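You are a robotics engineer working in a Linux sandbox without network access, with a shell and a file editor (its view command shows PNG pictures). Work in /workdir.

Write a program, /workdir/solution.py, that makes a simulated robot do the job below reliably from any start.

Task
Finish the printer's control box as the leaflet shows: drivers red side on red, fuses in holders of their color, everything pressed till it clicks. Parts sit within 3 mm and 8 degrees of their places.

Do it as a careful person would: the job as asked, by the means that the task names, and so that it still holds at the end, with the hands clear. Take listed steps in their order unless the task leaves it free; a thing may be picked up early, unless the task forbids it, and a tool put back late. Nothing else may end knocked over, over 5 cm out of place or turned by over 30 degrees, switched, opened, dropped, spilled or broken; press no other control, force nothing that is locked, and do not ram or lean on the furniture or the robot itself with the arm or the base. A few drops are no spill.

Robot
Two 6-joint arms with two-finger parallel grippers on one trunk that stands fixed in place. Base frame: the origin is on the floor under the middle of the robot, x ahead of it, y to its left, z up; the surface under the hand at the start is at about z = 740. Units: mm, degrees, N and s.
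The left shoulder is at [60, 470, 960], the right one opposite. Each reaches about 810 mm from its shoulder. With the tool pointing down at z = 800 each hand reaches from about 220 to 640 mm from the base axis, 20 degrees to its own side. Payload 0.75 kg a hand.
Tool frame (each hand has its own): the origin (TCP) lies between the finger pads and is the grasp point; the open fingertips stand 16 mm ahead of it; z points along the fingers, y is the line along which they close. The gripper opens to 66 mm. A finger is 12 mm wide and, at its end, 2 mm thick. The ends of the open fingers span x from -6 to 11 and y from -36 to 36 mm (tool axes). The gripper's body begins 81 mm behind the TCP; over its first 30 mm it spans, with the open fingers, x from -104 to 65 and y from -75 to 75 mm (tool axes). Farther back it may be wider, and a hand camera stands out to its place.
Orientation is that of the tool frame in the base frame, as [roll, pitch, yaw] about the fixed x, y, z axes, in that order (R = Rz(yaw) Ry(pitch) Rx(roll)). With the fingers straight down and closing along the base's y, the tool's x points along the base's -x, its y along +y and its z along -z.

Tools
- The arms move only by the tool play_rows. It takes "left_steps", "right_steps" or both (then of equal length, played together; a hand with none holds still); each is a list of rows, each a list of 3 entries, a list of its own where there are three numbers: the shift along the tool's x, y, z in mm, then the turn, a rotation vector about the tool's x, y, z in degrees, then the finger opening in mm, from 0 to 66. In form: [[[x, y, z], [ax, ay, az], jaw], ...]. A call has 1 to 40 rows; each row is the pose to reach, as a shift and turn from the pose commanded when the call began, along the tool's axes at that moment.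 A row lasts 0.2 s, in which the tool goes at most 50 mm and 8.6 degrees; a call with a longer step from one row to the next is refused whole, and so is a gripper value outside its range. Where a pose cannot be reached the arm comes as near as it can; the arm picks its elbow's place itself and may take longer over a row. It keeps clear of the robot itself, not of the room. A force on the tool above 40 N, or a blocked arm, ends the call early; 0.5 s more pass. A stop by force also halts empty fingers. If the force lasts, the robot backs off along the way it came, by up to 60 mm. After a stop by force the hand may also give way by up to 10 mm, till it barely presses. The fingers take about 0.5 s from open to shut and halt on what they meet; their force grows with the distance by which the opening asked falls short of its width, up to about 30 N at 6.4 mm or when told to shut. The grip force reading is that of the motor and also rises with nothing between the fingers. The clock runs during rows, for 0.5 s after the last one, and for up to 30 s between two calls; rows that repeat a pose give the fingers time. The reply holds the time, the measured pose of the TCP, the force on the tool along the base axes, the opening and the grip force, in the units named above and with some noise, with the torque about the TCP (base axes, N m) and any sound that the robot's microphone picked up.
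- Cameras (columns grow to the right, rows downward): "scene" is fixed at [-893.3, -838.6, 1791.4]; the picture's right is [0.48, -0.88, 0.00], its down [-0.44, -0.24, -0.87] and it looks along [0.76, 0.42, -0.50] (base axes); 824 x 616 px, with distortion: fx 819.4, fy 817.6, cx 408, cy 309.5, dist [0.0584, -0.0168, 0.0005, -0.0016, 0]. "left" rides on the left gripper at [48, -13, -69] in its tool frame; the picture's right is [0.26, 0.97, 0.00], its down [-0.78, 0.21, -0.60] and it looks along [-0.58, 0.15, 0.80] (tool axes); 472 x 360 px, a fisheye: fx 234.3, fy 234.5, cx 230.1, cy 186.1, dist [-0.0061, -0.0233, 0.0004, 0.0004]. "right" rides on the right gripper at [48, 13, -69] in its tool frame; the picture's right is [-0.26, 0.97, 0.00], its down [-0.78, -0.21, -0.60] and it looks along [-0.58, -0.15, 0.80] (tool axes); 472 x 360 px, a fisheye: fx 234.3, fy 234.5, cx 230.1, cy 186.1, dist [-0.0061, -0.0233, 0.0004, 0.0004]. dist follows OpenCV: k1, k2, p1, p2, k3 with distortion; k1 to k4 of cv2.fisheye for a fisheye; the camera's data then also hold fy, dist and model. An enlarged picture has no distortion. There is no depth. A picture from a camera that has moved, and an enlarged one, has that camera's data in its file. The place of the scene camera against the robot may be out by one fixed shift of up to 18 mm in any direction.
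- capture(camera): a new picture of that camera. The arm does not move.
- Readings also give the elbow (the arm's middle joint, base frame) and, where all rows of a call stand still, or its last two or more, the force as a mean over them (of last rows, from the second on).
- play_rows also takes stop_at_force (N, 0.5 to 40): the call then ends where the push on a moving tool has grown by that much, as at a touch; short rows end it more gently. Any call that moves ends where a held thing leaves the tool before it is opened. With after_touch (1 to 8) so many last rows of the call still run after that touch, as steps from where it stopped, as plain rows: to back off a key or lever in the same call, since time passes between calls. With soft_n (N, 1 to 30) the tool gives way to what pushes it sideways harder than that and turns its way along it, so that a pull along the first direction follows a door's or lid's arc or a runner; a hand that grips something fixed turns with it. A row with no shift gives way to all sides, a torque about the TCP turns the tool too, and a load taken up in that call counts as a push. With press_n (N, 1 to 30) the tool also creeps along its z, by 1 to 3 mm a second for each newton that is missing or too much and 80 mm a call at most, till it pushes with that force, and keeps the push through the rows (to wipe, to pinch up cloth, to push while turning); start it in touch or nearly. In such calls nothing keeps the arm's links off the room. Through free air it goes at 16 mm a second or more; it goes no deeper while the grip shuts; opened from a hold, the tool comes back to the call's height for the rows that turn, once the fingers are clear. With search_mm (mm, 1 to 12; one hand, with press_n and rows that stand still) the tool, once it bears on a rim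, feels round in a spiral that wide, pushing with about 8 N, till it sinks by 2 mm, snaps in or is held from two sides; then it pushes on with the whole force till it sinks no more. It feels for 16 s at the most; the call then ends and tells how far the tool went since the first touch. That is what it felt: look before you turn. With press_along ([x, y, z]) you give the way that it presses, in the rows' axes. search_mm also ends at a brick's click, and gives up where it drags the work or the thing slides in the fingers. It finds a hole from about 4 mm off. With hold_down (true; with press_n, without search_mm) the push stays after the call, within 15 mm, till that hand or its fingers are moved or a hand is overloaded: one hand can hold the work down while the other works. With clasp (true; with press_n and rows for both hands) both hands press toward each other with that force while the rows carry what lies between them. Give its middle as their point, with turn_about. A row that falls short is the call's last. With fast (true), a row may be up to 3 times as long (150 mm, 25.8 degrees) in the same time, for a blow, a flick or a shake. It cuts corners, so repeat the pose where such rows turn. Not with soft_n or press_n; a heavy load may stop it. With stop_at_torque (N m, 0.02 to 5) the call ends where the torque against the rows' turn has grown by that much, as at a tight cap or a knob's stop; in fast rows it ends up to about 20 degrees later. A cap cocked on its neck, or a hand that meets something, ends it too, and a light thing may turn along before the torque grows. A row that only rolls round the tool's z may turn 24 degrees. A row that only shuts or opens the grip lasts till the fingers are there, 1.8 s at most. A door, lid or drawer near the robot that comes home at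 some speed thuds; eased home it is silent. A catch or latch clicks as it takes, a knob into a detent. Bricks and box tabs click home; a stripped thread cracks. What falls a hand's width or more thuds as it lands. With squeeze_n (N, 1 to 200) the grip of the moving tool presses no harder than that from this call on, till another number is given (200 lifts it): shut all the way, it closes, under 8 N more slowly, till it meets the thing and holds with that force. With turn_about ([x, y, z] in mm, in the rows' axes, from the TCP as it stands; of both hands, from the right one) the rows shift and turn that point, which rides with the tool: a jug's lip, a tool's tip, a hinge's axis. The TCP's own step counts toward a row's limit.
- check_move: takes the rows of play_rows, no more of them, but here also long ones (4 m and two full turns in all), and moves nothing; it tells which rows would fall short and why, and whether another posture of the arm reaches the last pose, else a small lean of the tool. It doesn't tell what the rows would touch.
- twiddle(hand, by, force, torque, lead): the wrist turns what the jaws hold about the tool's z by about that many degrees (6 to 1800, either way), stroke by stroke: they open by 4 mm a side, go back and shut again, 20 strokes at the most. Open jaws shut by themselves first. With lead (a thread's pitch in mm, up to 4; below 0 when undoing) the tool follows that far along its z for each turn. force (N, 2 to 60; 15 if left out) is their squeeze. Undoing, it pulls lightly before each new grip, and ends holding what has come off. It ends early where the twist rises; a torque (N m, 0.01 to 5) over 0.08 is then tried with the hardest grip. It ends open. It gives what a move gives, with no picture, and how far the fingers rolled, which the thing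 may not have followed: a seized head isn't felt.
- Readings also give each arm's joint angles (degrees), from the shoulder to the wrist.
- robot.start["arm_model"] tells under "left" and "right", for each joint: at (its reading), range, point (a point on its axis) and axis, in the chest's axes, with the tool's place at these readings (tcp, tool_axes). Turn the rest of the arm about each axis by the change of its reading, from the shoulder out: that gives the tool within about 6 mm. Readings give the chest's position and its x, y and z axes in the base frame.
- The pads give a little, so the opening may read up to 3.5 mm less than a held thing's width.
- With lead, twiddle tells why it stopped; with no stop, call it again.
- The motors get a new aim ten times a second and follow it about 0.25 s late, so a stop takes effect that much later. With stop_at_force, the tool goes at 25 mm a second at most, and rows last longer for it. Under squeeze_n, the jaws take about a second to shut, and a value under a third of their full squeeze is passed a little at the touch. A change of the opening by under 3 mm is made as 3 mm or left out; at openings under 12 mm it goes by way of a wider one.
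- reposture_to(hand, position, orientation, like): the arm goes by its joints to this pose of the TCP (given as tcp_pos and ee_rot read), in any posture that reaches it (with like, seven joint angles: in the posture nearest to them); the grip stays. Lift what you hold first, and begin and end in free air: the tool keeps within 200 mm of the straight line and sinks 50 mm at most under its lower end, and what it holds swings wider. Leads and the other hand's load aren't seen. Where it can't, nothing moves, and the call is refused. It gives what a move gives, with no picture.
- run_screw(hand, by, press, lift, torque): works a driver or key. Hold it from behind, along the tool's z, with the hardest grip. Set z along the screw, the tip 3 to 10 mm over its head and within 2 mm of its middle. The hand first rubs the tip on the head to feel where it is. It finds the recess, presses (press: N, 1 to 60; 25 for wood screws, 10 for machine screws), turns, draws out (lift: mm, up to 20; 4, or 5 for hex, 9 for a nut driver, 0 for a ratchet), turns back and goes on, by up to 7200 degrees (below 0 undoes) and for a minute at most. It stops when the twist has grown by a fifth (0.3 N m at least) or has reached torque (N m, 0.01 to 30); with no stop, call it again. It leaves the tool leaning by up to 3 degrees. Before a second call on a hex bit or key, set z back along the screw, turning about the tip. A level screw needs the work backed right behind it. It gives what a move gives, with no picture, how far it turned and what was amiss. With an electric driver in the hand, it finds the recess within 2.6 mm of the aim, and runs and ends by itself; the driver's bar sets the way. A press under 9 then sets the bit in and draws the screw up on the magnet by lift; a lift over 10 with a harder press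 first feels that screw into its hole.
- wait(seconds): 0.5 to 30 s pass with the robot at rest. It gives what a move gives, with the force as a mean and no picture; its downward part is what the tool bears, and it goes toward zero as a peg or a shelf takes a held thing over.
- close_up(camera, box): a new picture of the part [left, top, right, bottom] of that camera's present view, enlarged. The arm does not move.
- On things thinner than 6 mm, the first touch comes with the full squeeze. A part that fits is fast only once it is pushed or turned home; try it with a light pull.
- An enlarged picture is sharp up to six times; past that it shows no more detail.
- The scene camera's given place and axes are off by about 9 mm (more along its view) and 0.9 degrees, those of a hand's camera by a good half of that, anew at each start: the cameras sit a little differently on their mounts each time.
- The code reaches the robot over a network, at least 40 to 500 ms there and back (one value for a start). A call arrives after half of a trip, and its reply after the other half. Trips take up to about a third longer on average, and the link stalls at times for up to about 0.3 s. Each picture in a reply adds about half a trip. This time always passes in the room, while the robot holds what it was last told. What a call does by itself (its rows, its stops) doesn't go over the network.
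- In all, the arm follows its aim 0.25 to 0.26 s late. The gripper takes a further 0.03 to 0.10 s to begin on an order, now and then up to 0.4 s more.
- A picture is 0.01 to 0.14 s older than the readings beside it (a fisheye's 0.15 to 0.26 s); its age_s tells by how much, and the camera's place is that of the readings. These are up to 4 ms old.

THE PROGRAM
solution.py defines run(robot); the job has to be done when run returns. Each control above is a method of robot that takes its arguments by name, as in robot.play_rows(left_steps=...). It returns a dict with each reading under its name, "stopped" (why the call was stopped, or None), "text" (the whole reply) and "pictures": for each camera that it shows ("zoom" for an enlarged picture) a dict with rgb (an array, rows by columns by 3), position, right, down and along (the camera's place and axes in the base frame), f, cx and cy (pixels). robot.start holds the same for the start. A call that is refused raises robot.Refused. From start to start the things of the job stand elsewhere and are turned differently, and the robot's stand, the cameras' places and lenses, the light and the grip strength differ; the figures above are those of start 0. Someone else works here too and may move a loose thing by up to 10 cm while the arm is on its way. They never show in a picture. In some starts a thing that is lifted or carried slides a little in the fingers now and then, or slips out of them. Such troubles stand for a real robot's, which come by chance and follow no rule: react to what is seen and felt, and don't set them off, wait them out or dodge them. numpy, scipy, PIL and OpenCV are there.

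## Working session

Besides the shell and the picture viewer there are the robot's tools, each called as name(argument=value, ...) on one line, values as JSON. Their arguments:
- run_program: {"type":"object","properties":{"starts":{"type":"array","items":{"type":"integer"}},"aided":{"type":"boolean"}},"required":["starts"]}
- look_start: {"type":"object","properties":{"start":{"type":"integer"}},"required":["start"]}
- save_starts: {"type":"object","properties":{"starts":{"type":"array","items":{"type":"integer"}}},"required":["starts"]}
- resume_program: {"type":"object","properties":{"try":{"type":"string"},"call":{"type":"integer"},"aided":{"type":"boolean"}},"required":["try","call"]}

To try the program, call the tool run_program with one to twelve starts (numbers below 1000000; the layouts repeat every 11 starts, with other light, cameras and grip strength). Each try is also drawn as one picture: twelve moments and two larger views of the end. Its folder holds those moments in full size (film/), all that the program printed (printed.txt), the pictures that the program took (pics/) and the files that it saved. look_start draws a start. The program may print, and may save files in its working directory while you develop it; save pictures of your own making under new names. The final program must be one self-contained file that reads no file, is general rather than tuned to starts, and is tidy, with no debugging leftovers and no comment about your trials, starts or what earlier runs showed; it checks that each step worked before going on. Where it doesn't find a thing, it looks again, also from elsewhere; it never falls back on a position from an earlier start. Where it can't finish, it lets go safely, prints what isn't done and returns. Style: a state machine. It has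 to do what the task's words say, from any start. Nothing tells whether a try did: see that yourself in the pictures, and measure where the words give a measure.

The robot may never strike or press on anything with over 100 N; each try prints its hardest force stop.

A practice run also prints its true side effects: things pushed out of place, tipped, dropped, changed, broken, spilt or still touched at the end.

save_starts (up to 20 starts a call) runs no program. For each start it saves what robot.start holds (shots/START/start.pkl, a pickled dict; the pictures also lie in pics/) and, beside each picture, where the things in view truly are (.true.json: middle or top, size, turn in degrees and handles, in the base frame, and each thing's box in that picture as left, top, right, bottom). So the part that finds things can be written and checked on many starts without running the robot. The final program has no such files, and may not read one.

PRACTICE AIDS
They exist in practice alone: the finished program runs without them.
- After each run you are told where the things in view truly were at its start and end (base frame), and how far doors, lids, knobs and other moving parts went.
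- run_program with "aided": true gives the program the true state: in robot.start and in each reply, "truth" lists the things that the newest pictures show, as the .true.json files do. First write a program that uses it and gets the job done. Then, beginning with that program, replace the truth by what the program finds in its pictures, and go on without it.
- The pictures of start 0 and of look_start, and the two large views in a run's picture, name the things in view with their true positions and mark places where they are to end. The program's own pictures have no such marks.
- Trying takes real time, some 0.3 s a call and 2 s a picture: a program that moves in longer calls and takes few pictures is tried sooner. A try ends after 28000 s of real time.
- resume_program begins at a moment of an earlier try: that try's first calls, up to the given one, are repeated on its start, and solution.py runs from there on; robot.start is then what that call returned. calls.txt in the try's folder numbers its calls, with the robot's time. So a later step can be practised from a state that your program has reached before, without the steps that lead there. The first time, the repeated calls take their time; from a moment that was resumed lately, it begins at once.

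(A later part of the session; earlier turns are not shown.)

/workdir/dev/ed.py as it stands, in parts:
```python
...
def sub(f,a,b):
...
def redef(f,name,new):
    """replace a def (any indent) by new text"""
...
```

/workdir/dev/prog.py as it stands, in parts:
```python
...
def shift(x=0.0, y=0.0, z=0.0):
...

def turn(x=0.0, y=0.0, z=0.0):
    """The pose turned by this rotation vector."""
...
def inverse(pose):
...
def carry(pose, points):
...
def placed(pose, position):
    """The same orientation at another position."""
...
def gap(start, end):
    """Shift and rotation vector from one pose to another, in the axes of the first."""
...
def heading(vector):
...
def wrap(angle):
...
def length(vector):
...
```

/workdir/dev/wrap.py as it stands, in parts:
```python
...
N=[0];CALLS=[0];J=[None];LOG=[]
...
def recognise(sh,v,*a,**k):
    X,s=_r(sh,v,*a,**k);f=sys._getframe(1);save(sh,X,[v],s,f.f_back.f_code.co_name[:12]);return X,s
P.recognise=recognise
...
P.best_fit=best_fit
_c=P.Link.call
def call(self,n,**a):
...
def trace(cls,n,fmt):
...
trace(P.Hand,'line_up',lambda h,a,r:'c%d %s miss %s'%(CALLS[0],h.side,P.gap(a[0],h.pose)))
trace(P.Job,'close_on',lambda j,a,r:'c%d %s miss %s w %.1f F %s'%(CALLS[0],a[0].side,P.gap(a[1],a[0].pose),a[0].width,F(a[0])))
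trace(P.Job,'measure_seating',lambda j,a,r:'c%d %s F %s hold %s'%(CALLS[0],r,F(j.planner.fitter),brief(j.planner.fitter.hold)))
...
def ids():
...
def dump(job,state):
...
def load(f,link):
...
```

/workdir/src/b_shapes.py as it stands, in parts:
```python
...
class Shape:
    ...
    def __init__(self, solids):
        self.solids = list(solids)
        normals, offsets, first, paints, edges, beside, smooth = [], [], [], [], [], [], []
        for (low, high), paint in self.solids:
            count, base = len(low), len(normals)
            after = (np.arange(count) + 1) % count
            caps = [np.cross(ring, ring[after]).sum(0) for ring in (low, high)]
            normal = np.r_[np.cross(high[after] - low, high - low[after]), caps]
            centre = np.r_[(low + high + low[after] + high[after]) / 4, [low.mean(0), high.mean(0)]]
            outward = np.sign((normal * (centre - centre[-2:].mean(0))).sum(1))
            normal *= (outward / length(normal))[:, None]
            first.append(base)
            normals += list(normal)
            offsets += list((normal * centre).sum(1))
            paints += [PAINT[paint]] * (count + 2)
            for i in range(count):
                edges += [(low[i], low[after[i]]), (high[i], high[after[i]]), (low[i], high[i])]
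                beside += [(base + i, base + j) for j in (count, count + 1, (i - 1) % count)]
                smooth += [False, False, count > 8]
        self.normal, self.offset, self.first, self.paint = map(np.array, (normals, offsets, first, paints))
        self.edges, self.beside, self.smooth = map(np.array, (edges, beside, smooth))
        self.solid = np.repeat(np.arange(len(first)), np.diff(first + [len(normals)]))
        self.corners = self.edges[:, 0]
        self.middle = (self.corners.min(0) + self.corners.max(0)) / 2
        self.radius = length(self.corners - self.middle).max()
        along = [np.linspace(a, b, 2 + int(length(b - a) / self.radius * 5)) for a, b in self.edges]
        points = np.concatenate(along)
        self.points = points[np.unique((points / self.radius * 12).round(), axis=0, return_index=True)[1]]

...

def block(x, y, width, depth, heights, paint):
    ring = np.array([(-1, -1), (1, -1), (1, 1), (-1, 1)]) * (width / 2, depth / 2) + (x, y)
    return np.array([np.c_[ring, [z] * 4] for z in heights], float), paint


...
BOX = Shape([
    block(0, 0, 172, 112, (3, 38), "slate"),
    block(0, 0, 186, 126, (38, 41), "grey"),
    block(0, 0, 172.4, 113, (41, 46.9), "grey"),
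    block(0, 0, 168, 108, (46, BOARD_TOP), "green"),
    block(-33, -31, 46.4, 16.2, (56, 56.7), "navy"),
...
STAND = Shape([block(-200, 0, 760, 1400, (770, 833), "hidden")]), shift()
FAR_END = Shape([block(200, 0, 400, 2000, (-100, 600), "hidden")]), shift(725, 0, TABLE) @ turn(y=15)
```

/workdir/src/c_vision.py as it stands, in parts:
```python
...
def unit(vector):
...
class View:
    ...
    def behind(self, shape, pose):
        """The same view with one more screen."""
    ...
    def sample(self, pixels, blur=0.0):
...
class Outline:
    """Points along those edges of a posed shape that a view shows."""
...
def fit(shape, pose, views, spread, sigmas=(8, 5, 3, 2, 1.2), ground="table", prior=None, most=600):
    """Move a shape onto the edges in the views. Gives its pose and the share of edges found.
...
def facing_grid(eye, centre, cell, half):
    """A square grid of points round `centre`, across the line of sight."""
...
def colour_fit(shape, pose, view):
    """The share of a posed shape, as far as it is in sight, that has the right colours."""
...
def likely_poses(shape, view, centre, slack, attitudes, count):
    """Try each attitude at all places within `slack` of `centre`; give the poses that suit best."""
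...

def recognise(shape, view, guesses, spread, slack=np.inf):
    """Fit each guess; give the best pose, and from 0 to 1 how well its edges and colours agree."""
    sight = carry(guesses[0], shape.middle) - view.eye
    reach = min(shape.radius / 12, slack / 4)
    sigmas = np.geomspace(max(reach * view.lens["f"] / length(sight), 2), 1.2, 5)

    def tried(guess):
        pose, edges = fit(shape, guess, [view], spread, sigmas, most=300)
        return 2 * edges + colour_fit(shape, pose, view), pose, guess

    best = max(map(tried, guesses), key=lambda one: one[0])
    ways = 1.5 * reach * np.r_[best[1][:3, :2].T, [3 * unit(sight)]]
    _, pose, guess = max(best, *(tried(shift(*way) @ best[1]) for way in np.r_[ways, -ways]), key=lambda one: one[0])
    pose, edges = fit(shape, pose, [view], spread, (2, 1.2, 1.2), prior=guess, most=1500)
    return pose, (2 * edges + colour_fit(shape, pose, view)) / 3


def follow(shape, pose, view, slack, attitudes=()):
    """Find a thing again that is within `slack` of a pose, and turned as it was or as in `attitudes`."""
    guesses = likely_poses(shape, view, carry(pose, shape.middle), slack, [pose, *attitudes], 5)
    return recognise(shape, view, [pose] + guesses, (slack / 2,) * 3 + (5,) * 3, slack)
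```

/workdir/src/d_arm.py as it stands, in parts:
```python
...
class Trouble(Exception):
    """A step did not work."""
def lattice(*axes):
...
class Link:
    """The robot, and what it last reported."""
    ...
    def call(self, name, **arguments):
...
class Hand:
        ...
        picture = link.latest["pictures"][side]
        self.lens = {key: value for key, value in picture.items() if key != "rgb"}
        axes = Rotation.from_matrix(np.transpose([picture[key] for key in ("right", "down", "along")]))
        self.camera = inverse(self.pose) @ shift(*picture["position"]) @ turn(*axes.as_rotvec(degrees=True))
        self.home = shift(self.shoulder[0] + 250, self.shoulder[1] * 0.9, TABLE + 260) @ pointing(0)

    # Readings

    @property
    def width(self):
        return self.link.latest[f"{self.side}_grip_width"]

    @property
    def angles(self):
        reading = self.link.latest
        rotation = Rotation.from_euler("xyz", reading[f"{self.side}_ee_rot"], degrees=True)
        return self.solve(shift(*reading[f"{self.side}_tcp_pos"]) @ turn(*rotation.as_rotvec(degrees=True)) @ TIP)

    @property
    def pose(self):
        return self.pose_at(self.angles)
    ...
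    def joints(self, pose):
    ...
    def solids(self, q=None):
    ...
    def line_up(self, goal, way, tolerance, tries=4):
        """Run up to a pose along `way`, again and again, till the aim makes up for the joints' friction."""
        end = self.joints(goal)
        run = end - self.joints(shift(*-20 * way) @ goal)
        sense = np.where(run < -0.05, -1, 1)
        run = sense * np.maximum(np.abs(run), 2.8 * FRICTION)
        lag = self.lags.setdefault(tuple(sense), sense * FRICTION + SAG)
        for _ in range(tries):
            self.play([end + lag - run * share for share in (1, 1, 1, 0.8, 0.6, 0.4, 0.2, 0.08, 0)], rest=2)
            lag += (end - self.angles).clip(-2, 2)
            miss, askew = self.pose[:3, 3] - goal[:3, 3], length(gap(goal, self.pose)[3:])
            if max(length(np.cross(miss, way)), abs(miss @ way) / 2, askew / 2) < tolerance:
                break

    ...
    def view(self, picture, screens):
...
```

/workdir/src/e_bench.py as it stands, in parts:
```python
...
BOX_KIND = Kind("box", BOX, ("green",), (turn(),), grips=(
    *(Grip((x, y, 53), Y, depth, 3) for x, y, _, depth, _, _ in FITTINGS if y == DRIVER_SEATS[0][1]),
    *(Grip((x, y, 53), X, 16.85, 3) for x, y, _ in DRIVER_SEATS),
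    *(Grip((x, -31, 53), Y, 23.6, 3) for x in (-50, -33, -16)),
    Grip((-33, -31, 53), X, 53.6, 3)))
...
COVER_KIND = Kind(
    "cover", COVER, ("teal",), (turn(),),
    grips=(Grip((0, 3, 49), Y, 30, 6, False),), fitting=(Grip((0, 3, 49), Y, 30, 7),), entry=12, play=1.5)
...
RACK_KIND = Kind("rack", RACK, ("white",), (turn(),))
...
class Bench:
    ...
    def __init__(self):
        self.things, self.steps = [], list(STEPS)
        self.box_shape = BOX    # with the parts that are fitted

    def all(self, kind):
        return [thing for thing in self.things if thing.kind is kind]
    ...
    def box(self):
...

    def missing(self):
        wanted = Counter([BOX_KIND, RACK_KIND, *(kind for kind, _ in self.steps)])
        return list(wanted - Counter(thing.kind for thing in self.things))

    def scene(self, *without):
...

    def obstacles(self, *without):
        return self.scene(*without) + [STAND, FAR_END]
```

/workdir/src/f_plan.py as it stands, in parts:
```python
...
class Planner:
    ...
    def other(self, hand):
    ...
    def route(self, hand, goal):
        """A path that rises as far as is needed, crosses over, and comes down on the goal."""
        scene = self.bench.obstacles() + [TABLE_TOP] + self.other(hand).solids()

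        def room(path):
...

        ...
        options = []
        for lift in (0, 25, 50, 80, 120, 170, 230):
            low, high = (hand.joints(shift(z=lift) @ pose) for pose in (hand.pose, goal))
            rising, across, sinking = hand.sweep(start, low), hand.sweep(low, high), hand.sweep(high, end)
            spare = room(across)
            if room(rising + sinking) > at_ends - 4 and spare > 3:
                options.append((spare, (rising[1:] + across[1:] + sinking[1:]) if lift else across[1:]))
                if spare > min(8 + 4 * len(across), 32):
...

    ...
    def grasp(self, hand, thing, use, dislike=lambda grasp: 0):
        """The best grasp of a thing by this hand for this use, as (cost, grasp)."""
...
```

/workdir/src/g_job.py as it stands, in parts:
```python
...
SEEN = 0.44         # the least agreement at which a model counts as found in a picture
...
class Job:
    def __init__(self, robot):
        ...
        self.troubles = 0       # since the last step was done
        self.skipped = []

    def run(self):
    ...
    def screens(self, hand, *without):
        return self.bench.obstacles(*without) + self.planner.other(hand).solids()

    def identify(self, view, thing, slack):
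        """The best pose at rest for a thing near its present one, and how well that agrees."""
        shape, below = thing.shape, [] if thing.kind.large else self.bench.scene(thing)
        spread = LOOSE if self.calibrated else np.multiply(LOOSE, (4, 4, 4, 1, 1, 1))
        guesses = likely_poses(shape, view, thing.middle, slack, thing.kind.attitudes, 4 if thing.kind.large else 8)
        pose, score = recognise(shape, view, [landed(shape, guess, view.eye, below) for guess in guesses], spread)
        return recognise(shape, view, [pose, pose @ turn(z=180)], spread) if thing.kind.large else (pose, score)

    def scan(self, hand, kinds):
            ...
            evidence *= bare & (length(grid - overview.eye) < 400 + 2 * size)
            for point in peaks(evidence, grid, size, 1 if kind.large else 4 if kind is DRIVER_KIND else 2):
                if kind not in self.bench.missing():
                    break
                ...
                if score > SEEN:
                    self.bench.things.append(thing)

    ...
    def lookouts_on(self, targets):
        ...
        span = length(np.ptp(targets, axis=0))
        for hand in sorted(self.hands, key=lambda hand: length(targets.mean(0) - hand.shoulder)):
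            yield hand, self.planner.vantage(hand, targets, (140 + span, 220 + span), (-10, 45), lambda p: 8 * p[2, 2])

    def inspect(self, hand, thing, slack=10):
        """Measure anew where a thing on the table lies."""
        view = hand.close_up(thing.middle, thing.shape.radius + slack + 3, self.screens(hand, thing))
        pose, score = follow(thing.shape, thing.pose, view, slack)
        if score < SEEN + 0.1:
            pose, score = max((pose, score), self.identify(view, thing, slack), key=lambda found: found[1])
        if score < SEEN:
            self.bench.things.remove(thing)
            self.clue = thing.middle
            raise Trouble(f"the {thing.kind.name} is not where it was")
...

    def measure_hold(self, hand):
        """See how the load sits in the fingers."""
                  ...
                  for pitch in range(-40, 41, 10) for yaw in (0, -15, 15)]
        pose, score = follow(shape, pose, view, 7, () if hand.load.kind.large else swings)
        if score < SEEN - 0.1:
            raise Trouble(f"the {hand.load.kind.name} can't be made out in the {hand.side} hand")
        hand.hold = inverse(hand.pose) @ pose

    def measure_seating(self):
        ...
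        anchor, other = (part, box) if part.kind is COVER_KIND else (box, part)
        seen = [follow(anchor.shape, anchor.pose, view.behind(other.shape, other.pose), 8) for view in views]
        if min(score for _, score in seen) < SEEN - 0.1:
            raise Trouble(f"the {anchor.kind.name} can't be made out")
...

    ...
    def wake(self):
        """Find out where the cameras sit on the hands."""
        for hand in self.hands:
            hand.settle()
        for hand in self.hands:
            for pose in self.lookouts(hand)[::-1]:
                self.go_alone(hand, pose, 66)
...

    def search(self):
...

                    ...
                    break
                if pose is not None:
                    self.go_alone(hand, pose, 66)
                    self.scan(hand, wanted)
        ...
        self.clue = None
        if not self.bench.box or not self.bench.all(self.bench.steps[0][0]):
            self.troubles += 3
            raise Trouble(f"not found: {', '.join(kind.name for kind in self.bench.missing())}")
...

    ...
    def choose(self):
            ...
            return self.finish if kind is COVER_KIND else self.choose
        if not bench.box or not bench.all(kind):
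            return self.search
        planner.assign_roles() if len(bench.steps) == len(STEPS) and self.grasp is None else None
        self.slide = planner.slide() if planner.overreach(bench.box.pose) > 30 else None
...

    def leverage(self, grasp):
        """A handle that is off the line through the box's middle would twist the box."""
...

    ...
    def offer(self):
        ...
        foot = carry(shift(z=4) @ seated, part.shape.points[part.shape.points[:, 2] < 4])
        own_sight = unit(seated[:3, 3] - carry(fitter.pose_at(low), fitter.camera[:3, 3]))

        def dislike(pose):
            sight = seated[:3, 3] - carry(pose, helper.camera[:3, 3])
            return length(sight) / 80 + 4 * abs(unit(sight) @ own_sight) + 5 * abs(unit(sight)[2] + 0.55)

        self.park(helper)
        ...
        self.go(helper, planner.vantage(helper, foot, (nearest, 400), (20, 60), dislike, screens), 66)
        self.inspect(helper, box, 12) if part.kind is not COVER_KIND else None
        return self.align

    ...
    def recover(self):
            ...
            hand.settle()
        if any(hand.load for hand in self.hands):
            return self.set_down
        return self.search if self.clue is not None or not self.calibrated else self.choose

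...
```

View /tmp/m.png

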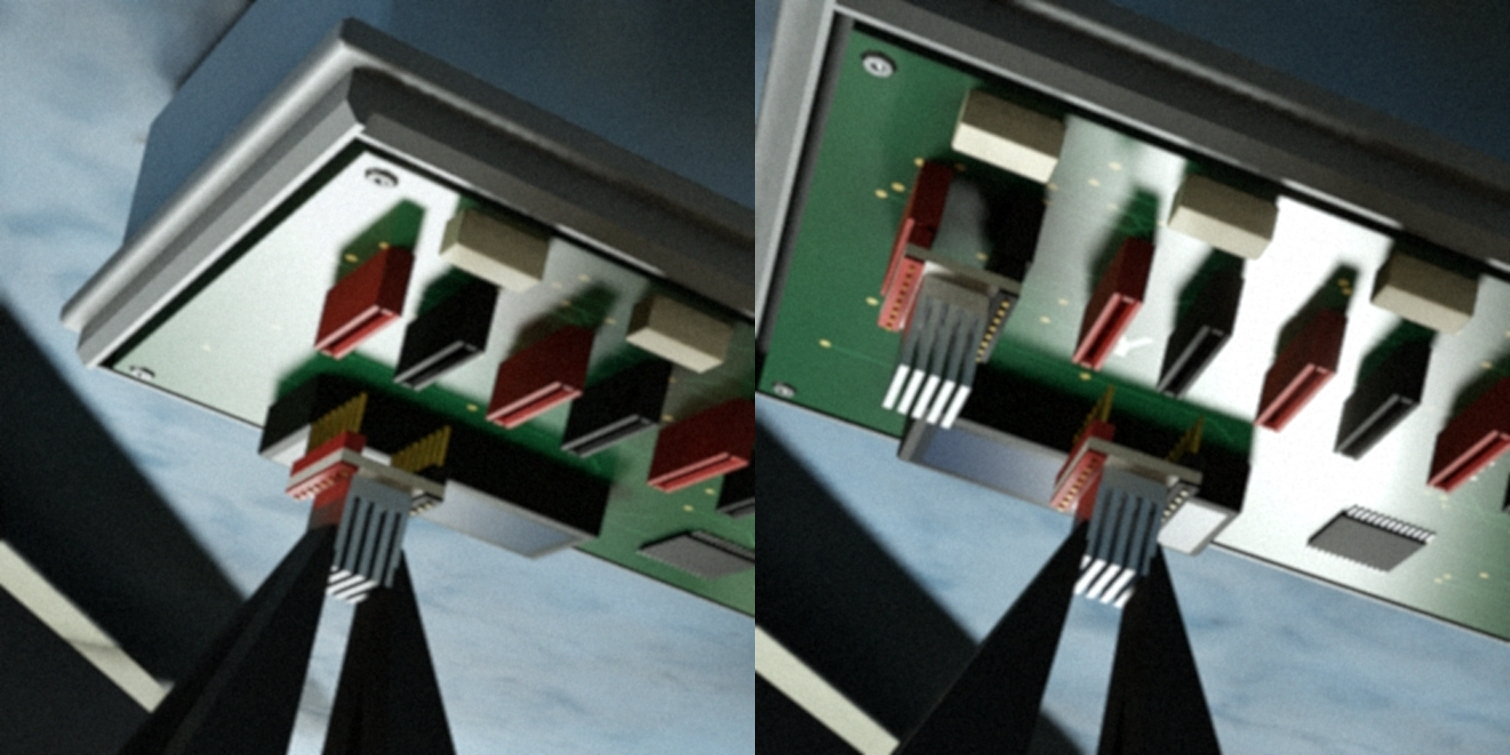

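```bash
cd /workdir && python3 - <<'E'
import sys;sys.path.insert(0,'dev')
from ed import *
f='b_shapes.py'
sub(f,'block(200, 0, 400, 2000, (-100, 600)','block(200, 0, 400, 2000, (0, 600)')
sub(f,'''def block(x, y, width, depth, heights, paint):
    ring = np.array([(-1, -1), (1, -1), (1, 1), (-1, 1)]) * (width / 2, depth / 2) + (x, y)
    return np.array([np.c_[ring, [z] * 4] for z in heights], float), paint''','''def block(x, y, width, depth, heights, paint, taper=0.0):
    square = np.array([(-1, -1), (1, -1), (1, 1), (-1, 1)])
    rings = [square * (width / 2 - inset, depth / 2 - inset) + (x, y) for inset in (0, taper)]
    return np.array([np.c_[ring, [z] * 4] for ring, z in zip(rings, heights)], float), paint''')
sub(f,'''    block(0, 0, 172.4, 113, (41, 46.9), "grey"),
''','''    block(0, 0, 179, 119, (41, 44), "grey"),
    block(0, 0, 179, 119, (44, 46.8), "grey", 2),
    block(0, 0, 172.4, 112.6, (46, 46.9), "black"),
''')
sub(f,'''        self.radius = length(self.corners - self.middle).max()
''','''        self.radius = length(self.corners - self.middle).max()
        self.large = self.radius > 80
''')
f='c_vision.py'
redef(f,'match','''
    def strength(self, slope):
        """From 0 to 1: how well these colour steps across each point suit its edge."""
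        slope, sign = slope * (1, 0.8, 0.8), self.sign[:, None]
        right = np.where(sign == 0, 0.6 * np.abs(slope), np.maximum(slope * sign, 0))
        return np.maximum(length(right) - 1.5 * length(np.maximum(-slope * sign, 0)), 0)

    def match(self, pose, sigma):
        """For each point: how many pixels off the likeliest edge lies, and how good that edge is."""
        reach = int(2.5 * sigma) + 4
        steps = np.arange(-reach, reach + 1)
        line = self.view.pixels(carry(pose, self.points))[:, None] + steps[:, None] * self.normal[:, None]
        aside = self.normal[:, None, ::-1] * (1.5, -1.5)
        colour = sum(self.view.sample(line + aside * i) for i in (-1, 0, 1)) / 3
        strength = self.strength(colour[:, 2:] - colour[:, :-2])
        before, here, after = strength[:, :-2], strength[:, 1:-1], strength[:, 2:]
        peak = (here > before) & (here >= after)
        off = steps[2:-2] + np.where(peak, 0.5 * (before - after) / np.minimum(before - 2 * here + after, -1e-6), 0)
        quality = peak * here ** 2 / (here ** 2 + 81) * np.exp(-0.5 * (off / sigma) ** 2)
        return off[np.arange(len(off)), quality.argmax(1)], quality.max(1)

    def likely_shifts(self, pose, slack, count):
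        """The poses, shifted across the line of sight by up to `slack`, at which the edges suit best."""
        points = carry(pose, self.points)
        centre = points.mean(0)
        grid = facing_grid(self.view.eye, centre, slack / 20, 20)
        moves = self.view.pixels(grid) - self.view.pixels(centre)
        blur = max(length(moves[20, 21]), 1.2)
        pixels, across = self.view.pixels(points)[:, None] + moves.reshape(-1, 2), self.normal[:, None] * blur
        step = self.strength(self.view.sample(pixels + across, blur) - self.view.sample(pixels - across, blur))
        score = (self.weight @ (step / (step + 15))).reshape(grid.shape[:2]).astype(np.float32)
        tops = score == cv2.dilate(score, np.ones((3, 3)))
        return [shift(*point - centre) @ pose for point in grid[tops][np.argsort(-score[tops])[:count]]]
''')
sub(f,'"""From 0 to 1: how well these colour steps across each point suit its edge."""','"""How strongly these colour steps across each point speak for its edge."""')
redef(f,'recognise','''
def recognise(shape, view, guesses, spread, slack=np.inf):
    """Fit each guess and then poses near the best. Gives the pose, and from 0 to 1 how well it agrees."""
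    sight = carry(guesses[0], shape.middle) - view.eye
    reach = min(shape.radius / 12, slack / 4)
    sigmas = np.geomspace(max(reach * view.lens["f"] / length(sight), 2), 1.2, 5)

    def tried(guess, prior):
        pose, edges = fit(shape, guess, [view], spread, sigmas, prior=prior, most=300)
        return edges + 0.5 * colour_fit(shape, pose, view), pose, prior

    best = max((tried(guess, guess) for guess in guesses), key=lambda one: one[0])
    for _ in range(3):
        merit, pose, prior = best
        ways = 1.5 * reach * np.r_[pose[:3, :2].T, [3 * unit(sight)]]
        near = [shift(*way) @ placed(prior, pose[:3, 3]) for way in np.r_[ways, -ways]]
        best = max(best, *(tried(guess, prior) for guess in near), key=lambda one: one[0])
        if best[0] < merit + 0.02:
            break
    pose, edges = fit(shape, best[1], [view], np.maximum(spread, 3), (2, 1.2, 1.2), prior=best[2], most=1500)
    return pose, edges if shape.large else (2 * edges + colour_fit(shape, pose, view)) / 3
''')
redef(f,'follow','''
def follow(shape, pose, view, slack, swing=4.0, attitudes=()):
    """Find a thing again within `slack` and `swing` of a pose, or turned as one of `attitudes`."""
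    guesses = [pose] + likely_poses(shape, view, carry(pose, shape.middle), slack, [pose, *attitudes], 4)
    outline = Outline(shape, pose, view, "table", 250)
    if len(outline.points):
        guesses += outline.likely_shifts(pose, slack, 4)
    return recognise(shape, view, guesses, (slack / 2,) * 3 + (swing,) * 3, slack)


def levelled(pose):
    return shift(*pose[:3, 3]) @ turn(z=heading(pose[:, 0]))
''')
f='e_bench.py'
sub(f,'''    @property
    def large(self):
        return self.shape.radius > 80

''','')
sub(f,'''        self.box_shape = BOX    # with the parts that are fitted
''','''        self.box_shape = BOX    # with the parts that are fitted
        self.missed = []        # things that were not found again, to be kept clear of till they are
''')
redef(f,'obstacles','''
    def obstacles(self, *without):
        return self.scene(*without) + [(thing.shape, thing.pose) for thing in self.missed] + [STAND, FAR_END]

    def add(self, thing):
        self.things.append(thing)
        if thing.kind not in self.missing():
            self.missed = [other for other in self.missed if other.kind is not thing.kind]

    def miss(self, thing):
        self.things.remove(thing)
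        self.missed += [thing] if thing.shape.large else []
''')
sub(f,'''    def missing(self):
        wanted = Counter([BOX_KIND, RACK_KIND, *(kind for kind, _ in self.steps)])
        return list(wanted - Counter(thing.kind for thing in self.things))''','''    def missing(self, *held):
        wanted = Counter([BOX_KIND, RACK_KIND, *(kind for kind, _ in self.steps)])
        return list(wanted - Counter(thing.kind for thing in self.things + list(held)))''')
f='f_plan.py'
sub(f,'''        for lift in (0, 25, 50, 80, 120, 170, 230):
            low, high = (hand.joints(shift(z=lift) @ pose) for pose in (hand.pose, goal))
''','''        for back, lift in itertools.product((0, 70), (0, 25, 50, 80, 120, 170, 230)):
            low, high = (hand.joints(shift(-back, 0, lift) @ pose) for pose in (hand.pose, goal))
''')
sub(f,'''(rising[1:] + across[1:] + sinking[1:]) if lift else across[1:]''','''rising[1:] + across[1:] + sinking[1:] if back + lift else across[1:]''')
f='d_arm.py'
sub(f,'''        for _ in range(tries):
''','''        for attempt in range(tries):
''')
sub(f,'lag += (end - self.angles).clip(-2, 2)','lag += (end - self.angles).clip(-2, 2) * (0.6 if attempt else 0.9)')
f='g_job.py'
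s=open('src/'+f).read()
s=s.replace('thing.kind.large','thing.shape.large').replace('if kind.large','if shape.large').replace("() if hand.load.kind.large else swings","4, () if shape.large else swings")
s=s.replace('self.bench.missing()','self.missing()').replace("self.bench.things.append(thing)","self.bench.add(thing)")
open('src/'+f,'w').write(s)
sub(f,'''        return self.bench.obstacles(*without) + self.planner.other(hand).solids()
''','''        return self.bench.scene(*without) + [STAND, FAR_END] + self.planner.other(hand).solids()

    def missing(self):
        return self.bench.missing(*(hand.load for hand in self.hands if hand.load))
''')
sub(f,'''        pose, score = follow(thing.shape, thing.pose, view, slack)
        if score < SEEN + 0.1:
''','''        known, swing = (levelled(thing.pose), 0.5) if thing.shape.large else (thing.pose, 4)
        pose, score = follow(thing.shape, known, view, slack, swing)
        if score < SEEN + 0.1 * (not thing.shape.large):
''')
sub(f,'''            self.bench.things.remove(thing)
            self.clue = thing.middle''','''            self.bench.miss(thing)
            self.clue = thing.middle''')
sub(f,'''        seen = [follow(anchor.shape, anchor.pose, view.behind(other.shape, other.pose), 8) for view in views]
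''','''        box.pose = levelled(box.pose)
        seen = [follow(anchor.shape, anchor.pose, view.behind(other.shape, other.pose), 8, 0.5) for view in views]
''')
sub(f,'''        for hand in sorted(self.hands, key=lambda hand: length(targets.mean(0) - hand.shoulder)):''','''        for hand in sorted(self.hands, key=lambda hand: (bool(hand.load), length(targets.mean(0) - hand.shoulder))):''')
sub(f,'''                if pose is not None:
''','''                if pose is not None and not hand.load:
''')
sub(f,'''        if not self.bench.box or not self.bench.all(self.bench.steps[0][0]):
''','''        if not self.bench.box or not self.parts():
''')
sub(f,'''        if not bench.box or not bench.all(kind):
            return self.search
''','''        if not bench.box or not self.parts():
            return self.search
        if planner.fitter.load and self.grasp.use != "move" and self.retries < 3:
            self.retries += 1
            return self.offer
        if planner.helper.load and self.grasp.use == "pass" and self.retries < 1:
            self.retries += 1
            return self.hand_over
        if planner.fitter.load or planner.helper.load:
            return self.set_down
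        self.retries = 0
''')
sub(f,'''    def leverage(self''','''    def parts(self):
        """The parts, lying or held, that would do for the present step."""
        things = self.bench.things + [hand.load for hand in self.hands if hand.load]
        return [thing for thing in things if thing.kind is self.bench.steps[0][0]]

    def leverage(self''')
sub(f,'''        self.skipped = []
''','''        self.retries = 0        # with the same part in hand
        self.skipped = []
''')
sub(f,'''        if any(hand.load for hand in self.hands):
            return self.set_down
''','''        for hand in self.hands:
            if hand.load:
                self.measure_hold(hand)
''')
sub(f,'''            return length(sight) / 80 + 4 * abs(unit(sight) @ own_sight) + 5 * abs(unit(sight)[2] + 0.55)
''','''            along_row = abs(unit(sight * (1, 1, 0)) @ box.pose[:3, 0])
            parallax = 1 - abs(unit(sight) @ own_sight)
            return length(sight) / 80 - 4 * parallax + 8 * abs(unit(sight)[2] + 0.6) + 25 * max(along_row - 0.72, 0)
''')
sub(f,'''        own_sight =''','''        foot = np.r_[foot, seated[:3, 3] + lattice(*[(-45, -25, 25, 45)] * 2, [6])]
        own_sight =''')
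sub(f,'''        self.inspect(helper, box, 12) if part.kind is not COVER_KIND else None
''','''        if part.kind is not COVER_KIND:
            self.inspect(helper, box, 12)
''')
sub(f,'''        if score < SEEN - 0.1:
            raise Trouble(f"the {hand.load.kind.name} can't be made out in the {hand.side} hand")
        hand.hold = inverse(hand.pose) @ pose''','''        if score > SEEN - 0.1:
            hand.hold = inverse(hand.pose) @ pose''')
s=open('dev/wrap.py').read()
s=s.replace("_c=P.Link.call","""def record(fn):
    f=getattr(P,fn)
    def g(*a,**k):
        r=f(*a,**k);os.makedirs('rec',exist_ok=True);I={id(v):k for k,v in ids().items()}
        class K(pickle.Pickler):
            def persistent_id(s,o): return I.get(id(o))
            def reducer_override(s,o): return (P.View,(o.lens,o.camera,o.screens)) if isinstance(o,P.View) else NotImplemented
        K(open('rec/%03d.pkl'%N[0],'wb')).dump((fn,sys._getframe(1).f_code.co_name,a,k,r));return r
    setattr(P,fn,g)
record('follow');record('best_fit')
_c=P.Link.call""").replace("f.f_back.f_code.co_name[:12]","(f.f_back.f_back if f.f_back.f_code.co_name=='g' else f.f_back).f_code.co_name[:12]")
s=s.replace("trace(P.Job,'close_on'","trace(P.Hand,'glide',lambda h,a,r:'miss %s dq %s'%(P.gap(a[0],h.pose)[:3],(10*(h.angles-h.joints(a[0]))).round().astype(int)))\ntrace(P.Job,'close_on'")
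open('dev/wrap.py','w').write(s)
E
dev/mk.sh "limit=420"
```

```text
(no output)
```

run_program(starts=[6,4,0,7])

```text
start 6: the program ran to its end; ended at 1152 s after 448 calls; force stops 0; side effects: cb fuse red is still touched; picture: runs/031_start6/film.png
truly, at the start (base frame, mm): control box middle [391.0, -71.0, 784.0], turned -35.0 degrees; stepper driver middle [512.0, 93.0, 747.0], turned 105.0 degrees; stepper driver middle [464.0, 201.0, 747.0], turned 63.0 degrees; stepper driver middle [551.0, 108.0, 747.0], turned -177.0 degrees; stepper driver middle [554.0, 177.0, 747.0], turned -151.0 degrees; red fuse middle [562.0, 30.0, 743.0], turned -40.0 degrees; yellow fuse middle [465.0, 77.0, 743.0], turned -103.0 degrees; box cover middle [647.0, -108.0, 768.0], turned 99.0 degrees; menu knob middle [448.0, -246.0, 749.0], turned 59.0 degrees; fuse rack middle [647.0, 205.0, 746.0], turned -90.0 degrees
truly, at the end (base frame, mm): control box middle [389.0, -73.0, 784.0], turned -33.0 degrees; stepper driver middle [396.0, -50.0, 800.0], turned -34.0 degrees; stepper driver middle [349.0, -20.0, 800.0], turned -34.0 degrees; stepper driver middle [419.0, -66.0, 800.0], turned -34.0 degrees; stepper driver middle [372.0, -35.0, 800.0], turned -34.0 degrees; red fuse middle [442.0, -79.0, 804.0], turned -34.0 degrees; yellow fuse middle [465.0, 77.0, 743.0], turned -103.0 degrees; box cover middle [647.0, -108.0, 768.0], turned 99.0 degrees; menu knob middle [448.0, -246.0, 749.0], turned 59.0 degrees; fuse rack middle [647.0, 205.0, 746.0], turned -90.0 degrees; leaflet middle [859.0, 26.0, 873.0], turned -92.0 degrees
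c109 press: the driver has missed its seat
c154 align: the driver can't be lined up
c399 offer: the box is not where it was
end c448 left 4 real 2103

start 4: the program ran to its end; ended at 1174 s after 435 calls; force stops 0; side effects: cb cover is still touched; picture: runs/031_start4/film.png
truly, at the start (base frame, mm): control box middle [555.0, -6.0, 784.0], turned -7.0 degrees; stepper driver middle [585.0, 391.0, 747.0], turned 8.0 degrees; stepper driver middle [470.0, 272.0, 747.0], turned 56.0 degrees; stepper driver middle [392.0, 126.0, 747.0], turned -59.0 degrees; stepper driver middle [453.0, 120.0, 747.0], turned 126.0 degrees; red fuse middle [492.0, 318.0, 743.0], turned -119.0 degrees; yellow fuse middle [581.0, 220.0, 743.0], turned 45.0 degrees; box cover middle [553.0, -211.0, 768.0], turned -102.0 degrees; menu knob middle [408.0, -92.0, 749.0], turned 123.0 degrees; fuse rack middle [647.0, 255.0, 746.0], turned -90.0 degrees
truly, at the end (base frame, mm): control box middle [392.0, -149.0, 784.0], turned -5.0 degrees; stepper driver middle [359.0, -124.0, 800.0], turned -5.0 degrees; stepper driver middle [415.0, -129.0, 800.0], turned -6.0 degrees; stepper driver middle [387.0, -127.0, 800.0], turned -5.0 degrees; red fuse middle [441.0, -131.0, 799.0], turned 175.0 degrees; yellow fuse middle [463.0, -133.0, 798.0], turned 175.0 degrees; box cover middle [392.0, -150.0, 827.0], turned -6.0 degrees; menu knob middle [345.0, -303.0, 749.0], turned 122.0 degrees; fuse rack middle [647.0, 255.0, 746.0], turned -90.0 degrees
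c435 align: the cover can't be lined up
end c435 left 2 real 2078

start 0: the program ran to its end; ended at 1071 s after 426 calls; force stops 0; side effects: cb knob is still touched; picture: runs/031_start0/film.png
truly, at the start (base frame, mm): control box middle [620.0, -102.0, 784.0], turned 90.0 degrees; stepper driver middle [300.0, 68.0, 747.0], turned -118.0 degrees; stepper driver middle [480.0, 91.0, 747.0], turned 145.0 degrees; stepper driver middle [496.0, -108.0, 747.0], turned 156.0 degrees; stepper driver middle [422.0, -118.0, 747.0], turned -45.0 degrees; red fuse middle [593.0, 170.0, 743.0], turned -141.0 degrees; yellow fuse middle [495.0, 133.0, 743.0], turned -180.0 degrees; box cover middle [550.0, -367.0, 768.0], turned 28.0 degrees; menu knob middle [428.0, -229.0, 749.0], turned -43.0 degrees
truly, at the end (base frame, mm): control box middle [432.0, -232.0, 784.0], turned 87.0 degrees; stepper driver middle [409.0, -266.0, 800.0], turned 87.0 degrees; stepper driver middle [407.0, -294.0, 800.0], turned 87.0 degrees; stepper driver middle [411.0, -210.0, 800.0], turned 87.0 degrees; red fuse middle [413.0, -184.0, 798.0], turned 89.0 degrees; yellow fuse middle [414.0, -162.0, 798.0], turned 88.0 degrees; box cover middle [432.0, -232.0, 808.0], turned 87.0 degrees; menu knob middle [299.0, -62.0, 777.0], turned -87.0 degrees; fuse rack middle [647.0, 105.0, 746.0], turned -90.0 degrees
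c33 search: the right hand stopped: out of reach
c37 search: the right hand stopped: out of reach
c40 search: no free way for the right hand
c43 search: no free way for the right hand
end c426 left 1 real 1797

start 7: the program ran to its end; ended at 1045 s after 424 calls; force stops 0; side effects: cb driver2 is still touched; picture: runs/031_start7/film.png
truly, at the start (base frame, mm): control box middle [596.0, 125.0, 784.0], turned 160.0 degrees; stepper driver middle [524.0, -8.0, 747.0], turned -109.0 degrees; stepper driver middle [401.0, 171.0, 747.0], turned -122.0 degrees; stepper driver middle [524.0, 338.0, 747.0], turned 165.0 degrees; stepper driver middle [627.0, 328.0, 747.0], turned -164.0 degrees; red fuse middle [670.0, 422.0, 743.0], turned 114.0 degrees; yellow fuse middle [564.0, 290.0, 743.0], turned -96.0 degrees; box cover middle [599.0, -141.0, 768.0], turned 4.0 degrees; menu knob middle [472.0, -72.0, 749.0], turned 0.0 degrees; fuse rack middle [697.0, 305.0, 746.0], turned -90.0 degrees
truly, at the end (base frame, mm): control box middle [444.0, 226.0, 784.0], turned 156.0 degrees; stepper driver middle [468.0, 192.0, 802.0], turned 156.0 degrees; stepper driver middle [493.0, 181.0, 802.0], turned 157.0 degrees; stepper driver middle [387.0, 122.0, 777.0], turned -156.0 degrees; stepper driver middle [627.0, 328.0, 747.0], turned -164.0 degrees; red fuse middle [670.0, 422.0, 743.0], turned 114.0 degrees; yellow fuse middle [564.0, 290.0, 743.0], turned -96.0 degrees; box cover middle [599.0, -141.0, 768.0], turned 4.0 degrees; menu knob middle [472.0, -72.0, 749.0], turned 0.0 degrees; fuse rack middle [697.0, 305.0, 746.0], turned -90.0 degrees
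c214 press: the driver stays 2.4 mm above its seat
c320 align: the driver can't be lined up
c347 press: the driver stays 4.5 mm above its seat
c381 press: the driver stays 4.8 mm above its seat
c407 press: the driver stays 3.5 mm above its seat
end c424 left 6 real 1883
```

```bash
cd /workdir; wc -l src/*; ls runs | tail -8
```

```text
      0 src/__pycache__
     81 src/a_geometry.py
    224 src/b_shapes.py
    266 src/c_vision.py
    283 src/d_arm.py
    124 src/e_bench.py
    278 src/f_plan.py
    455 src/g_job.py
   1711 total
030_start0
030_start4
030_start6
030_start7
031_start0
031_start4
031_start6
031_start7wc: src/__pycache__: Is a directory
```

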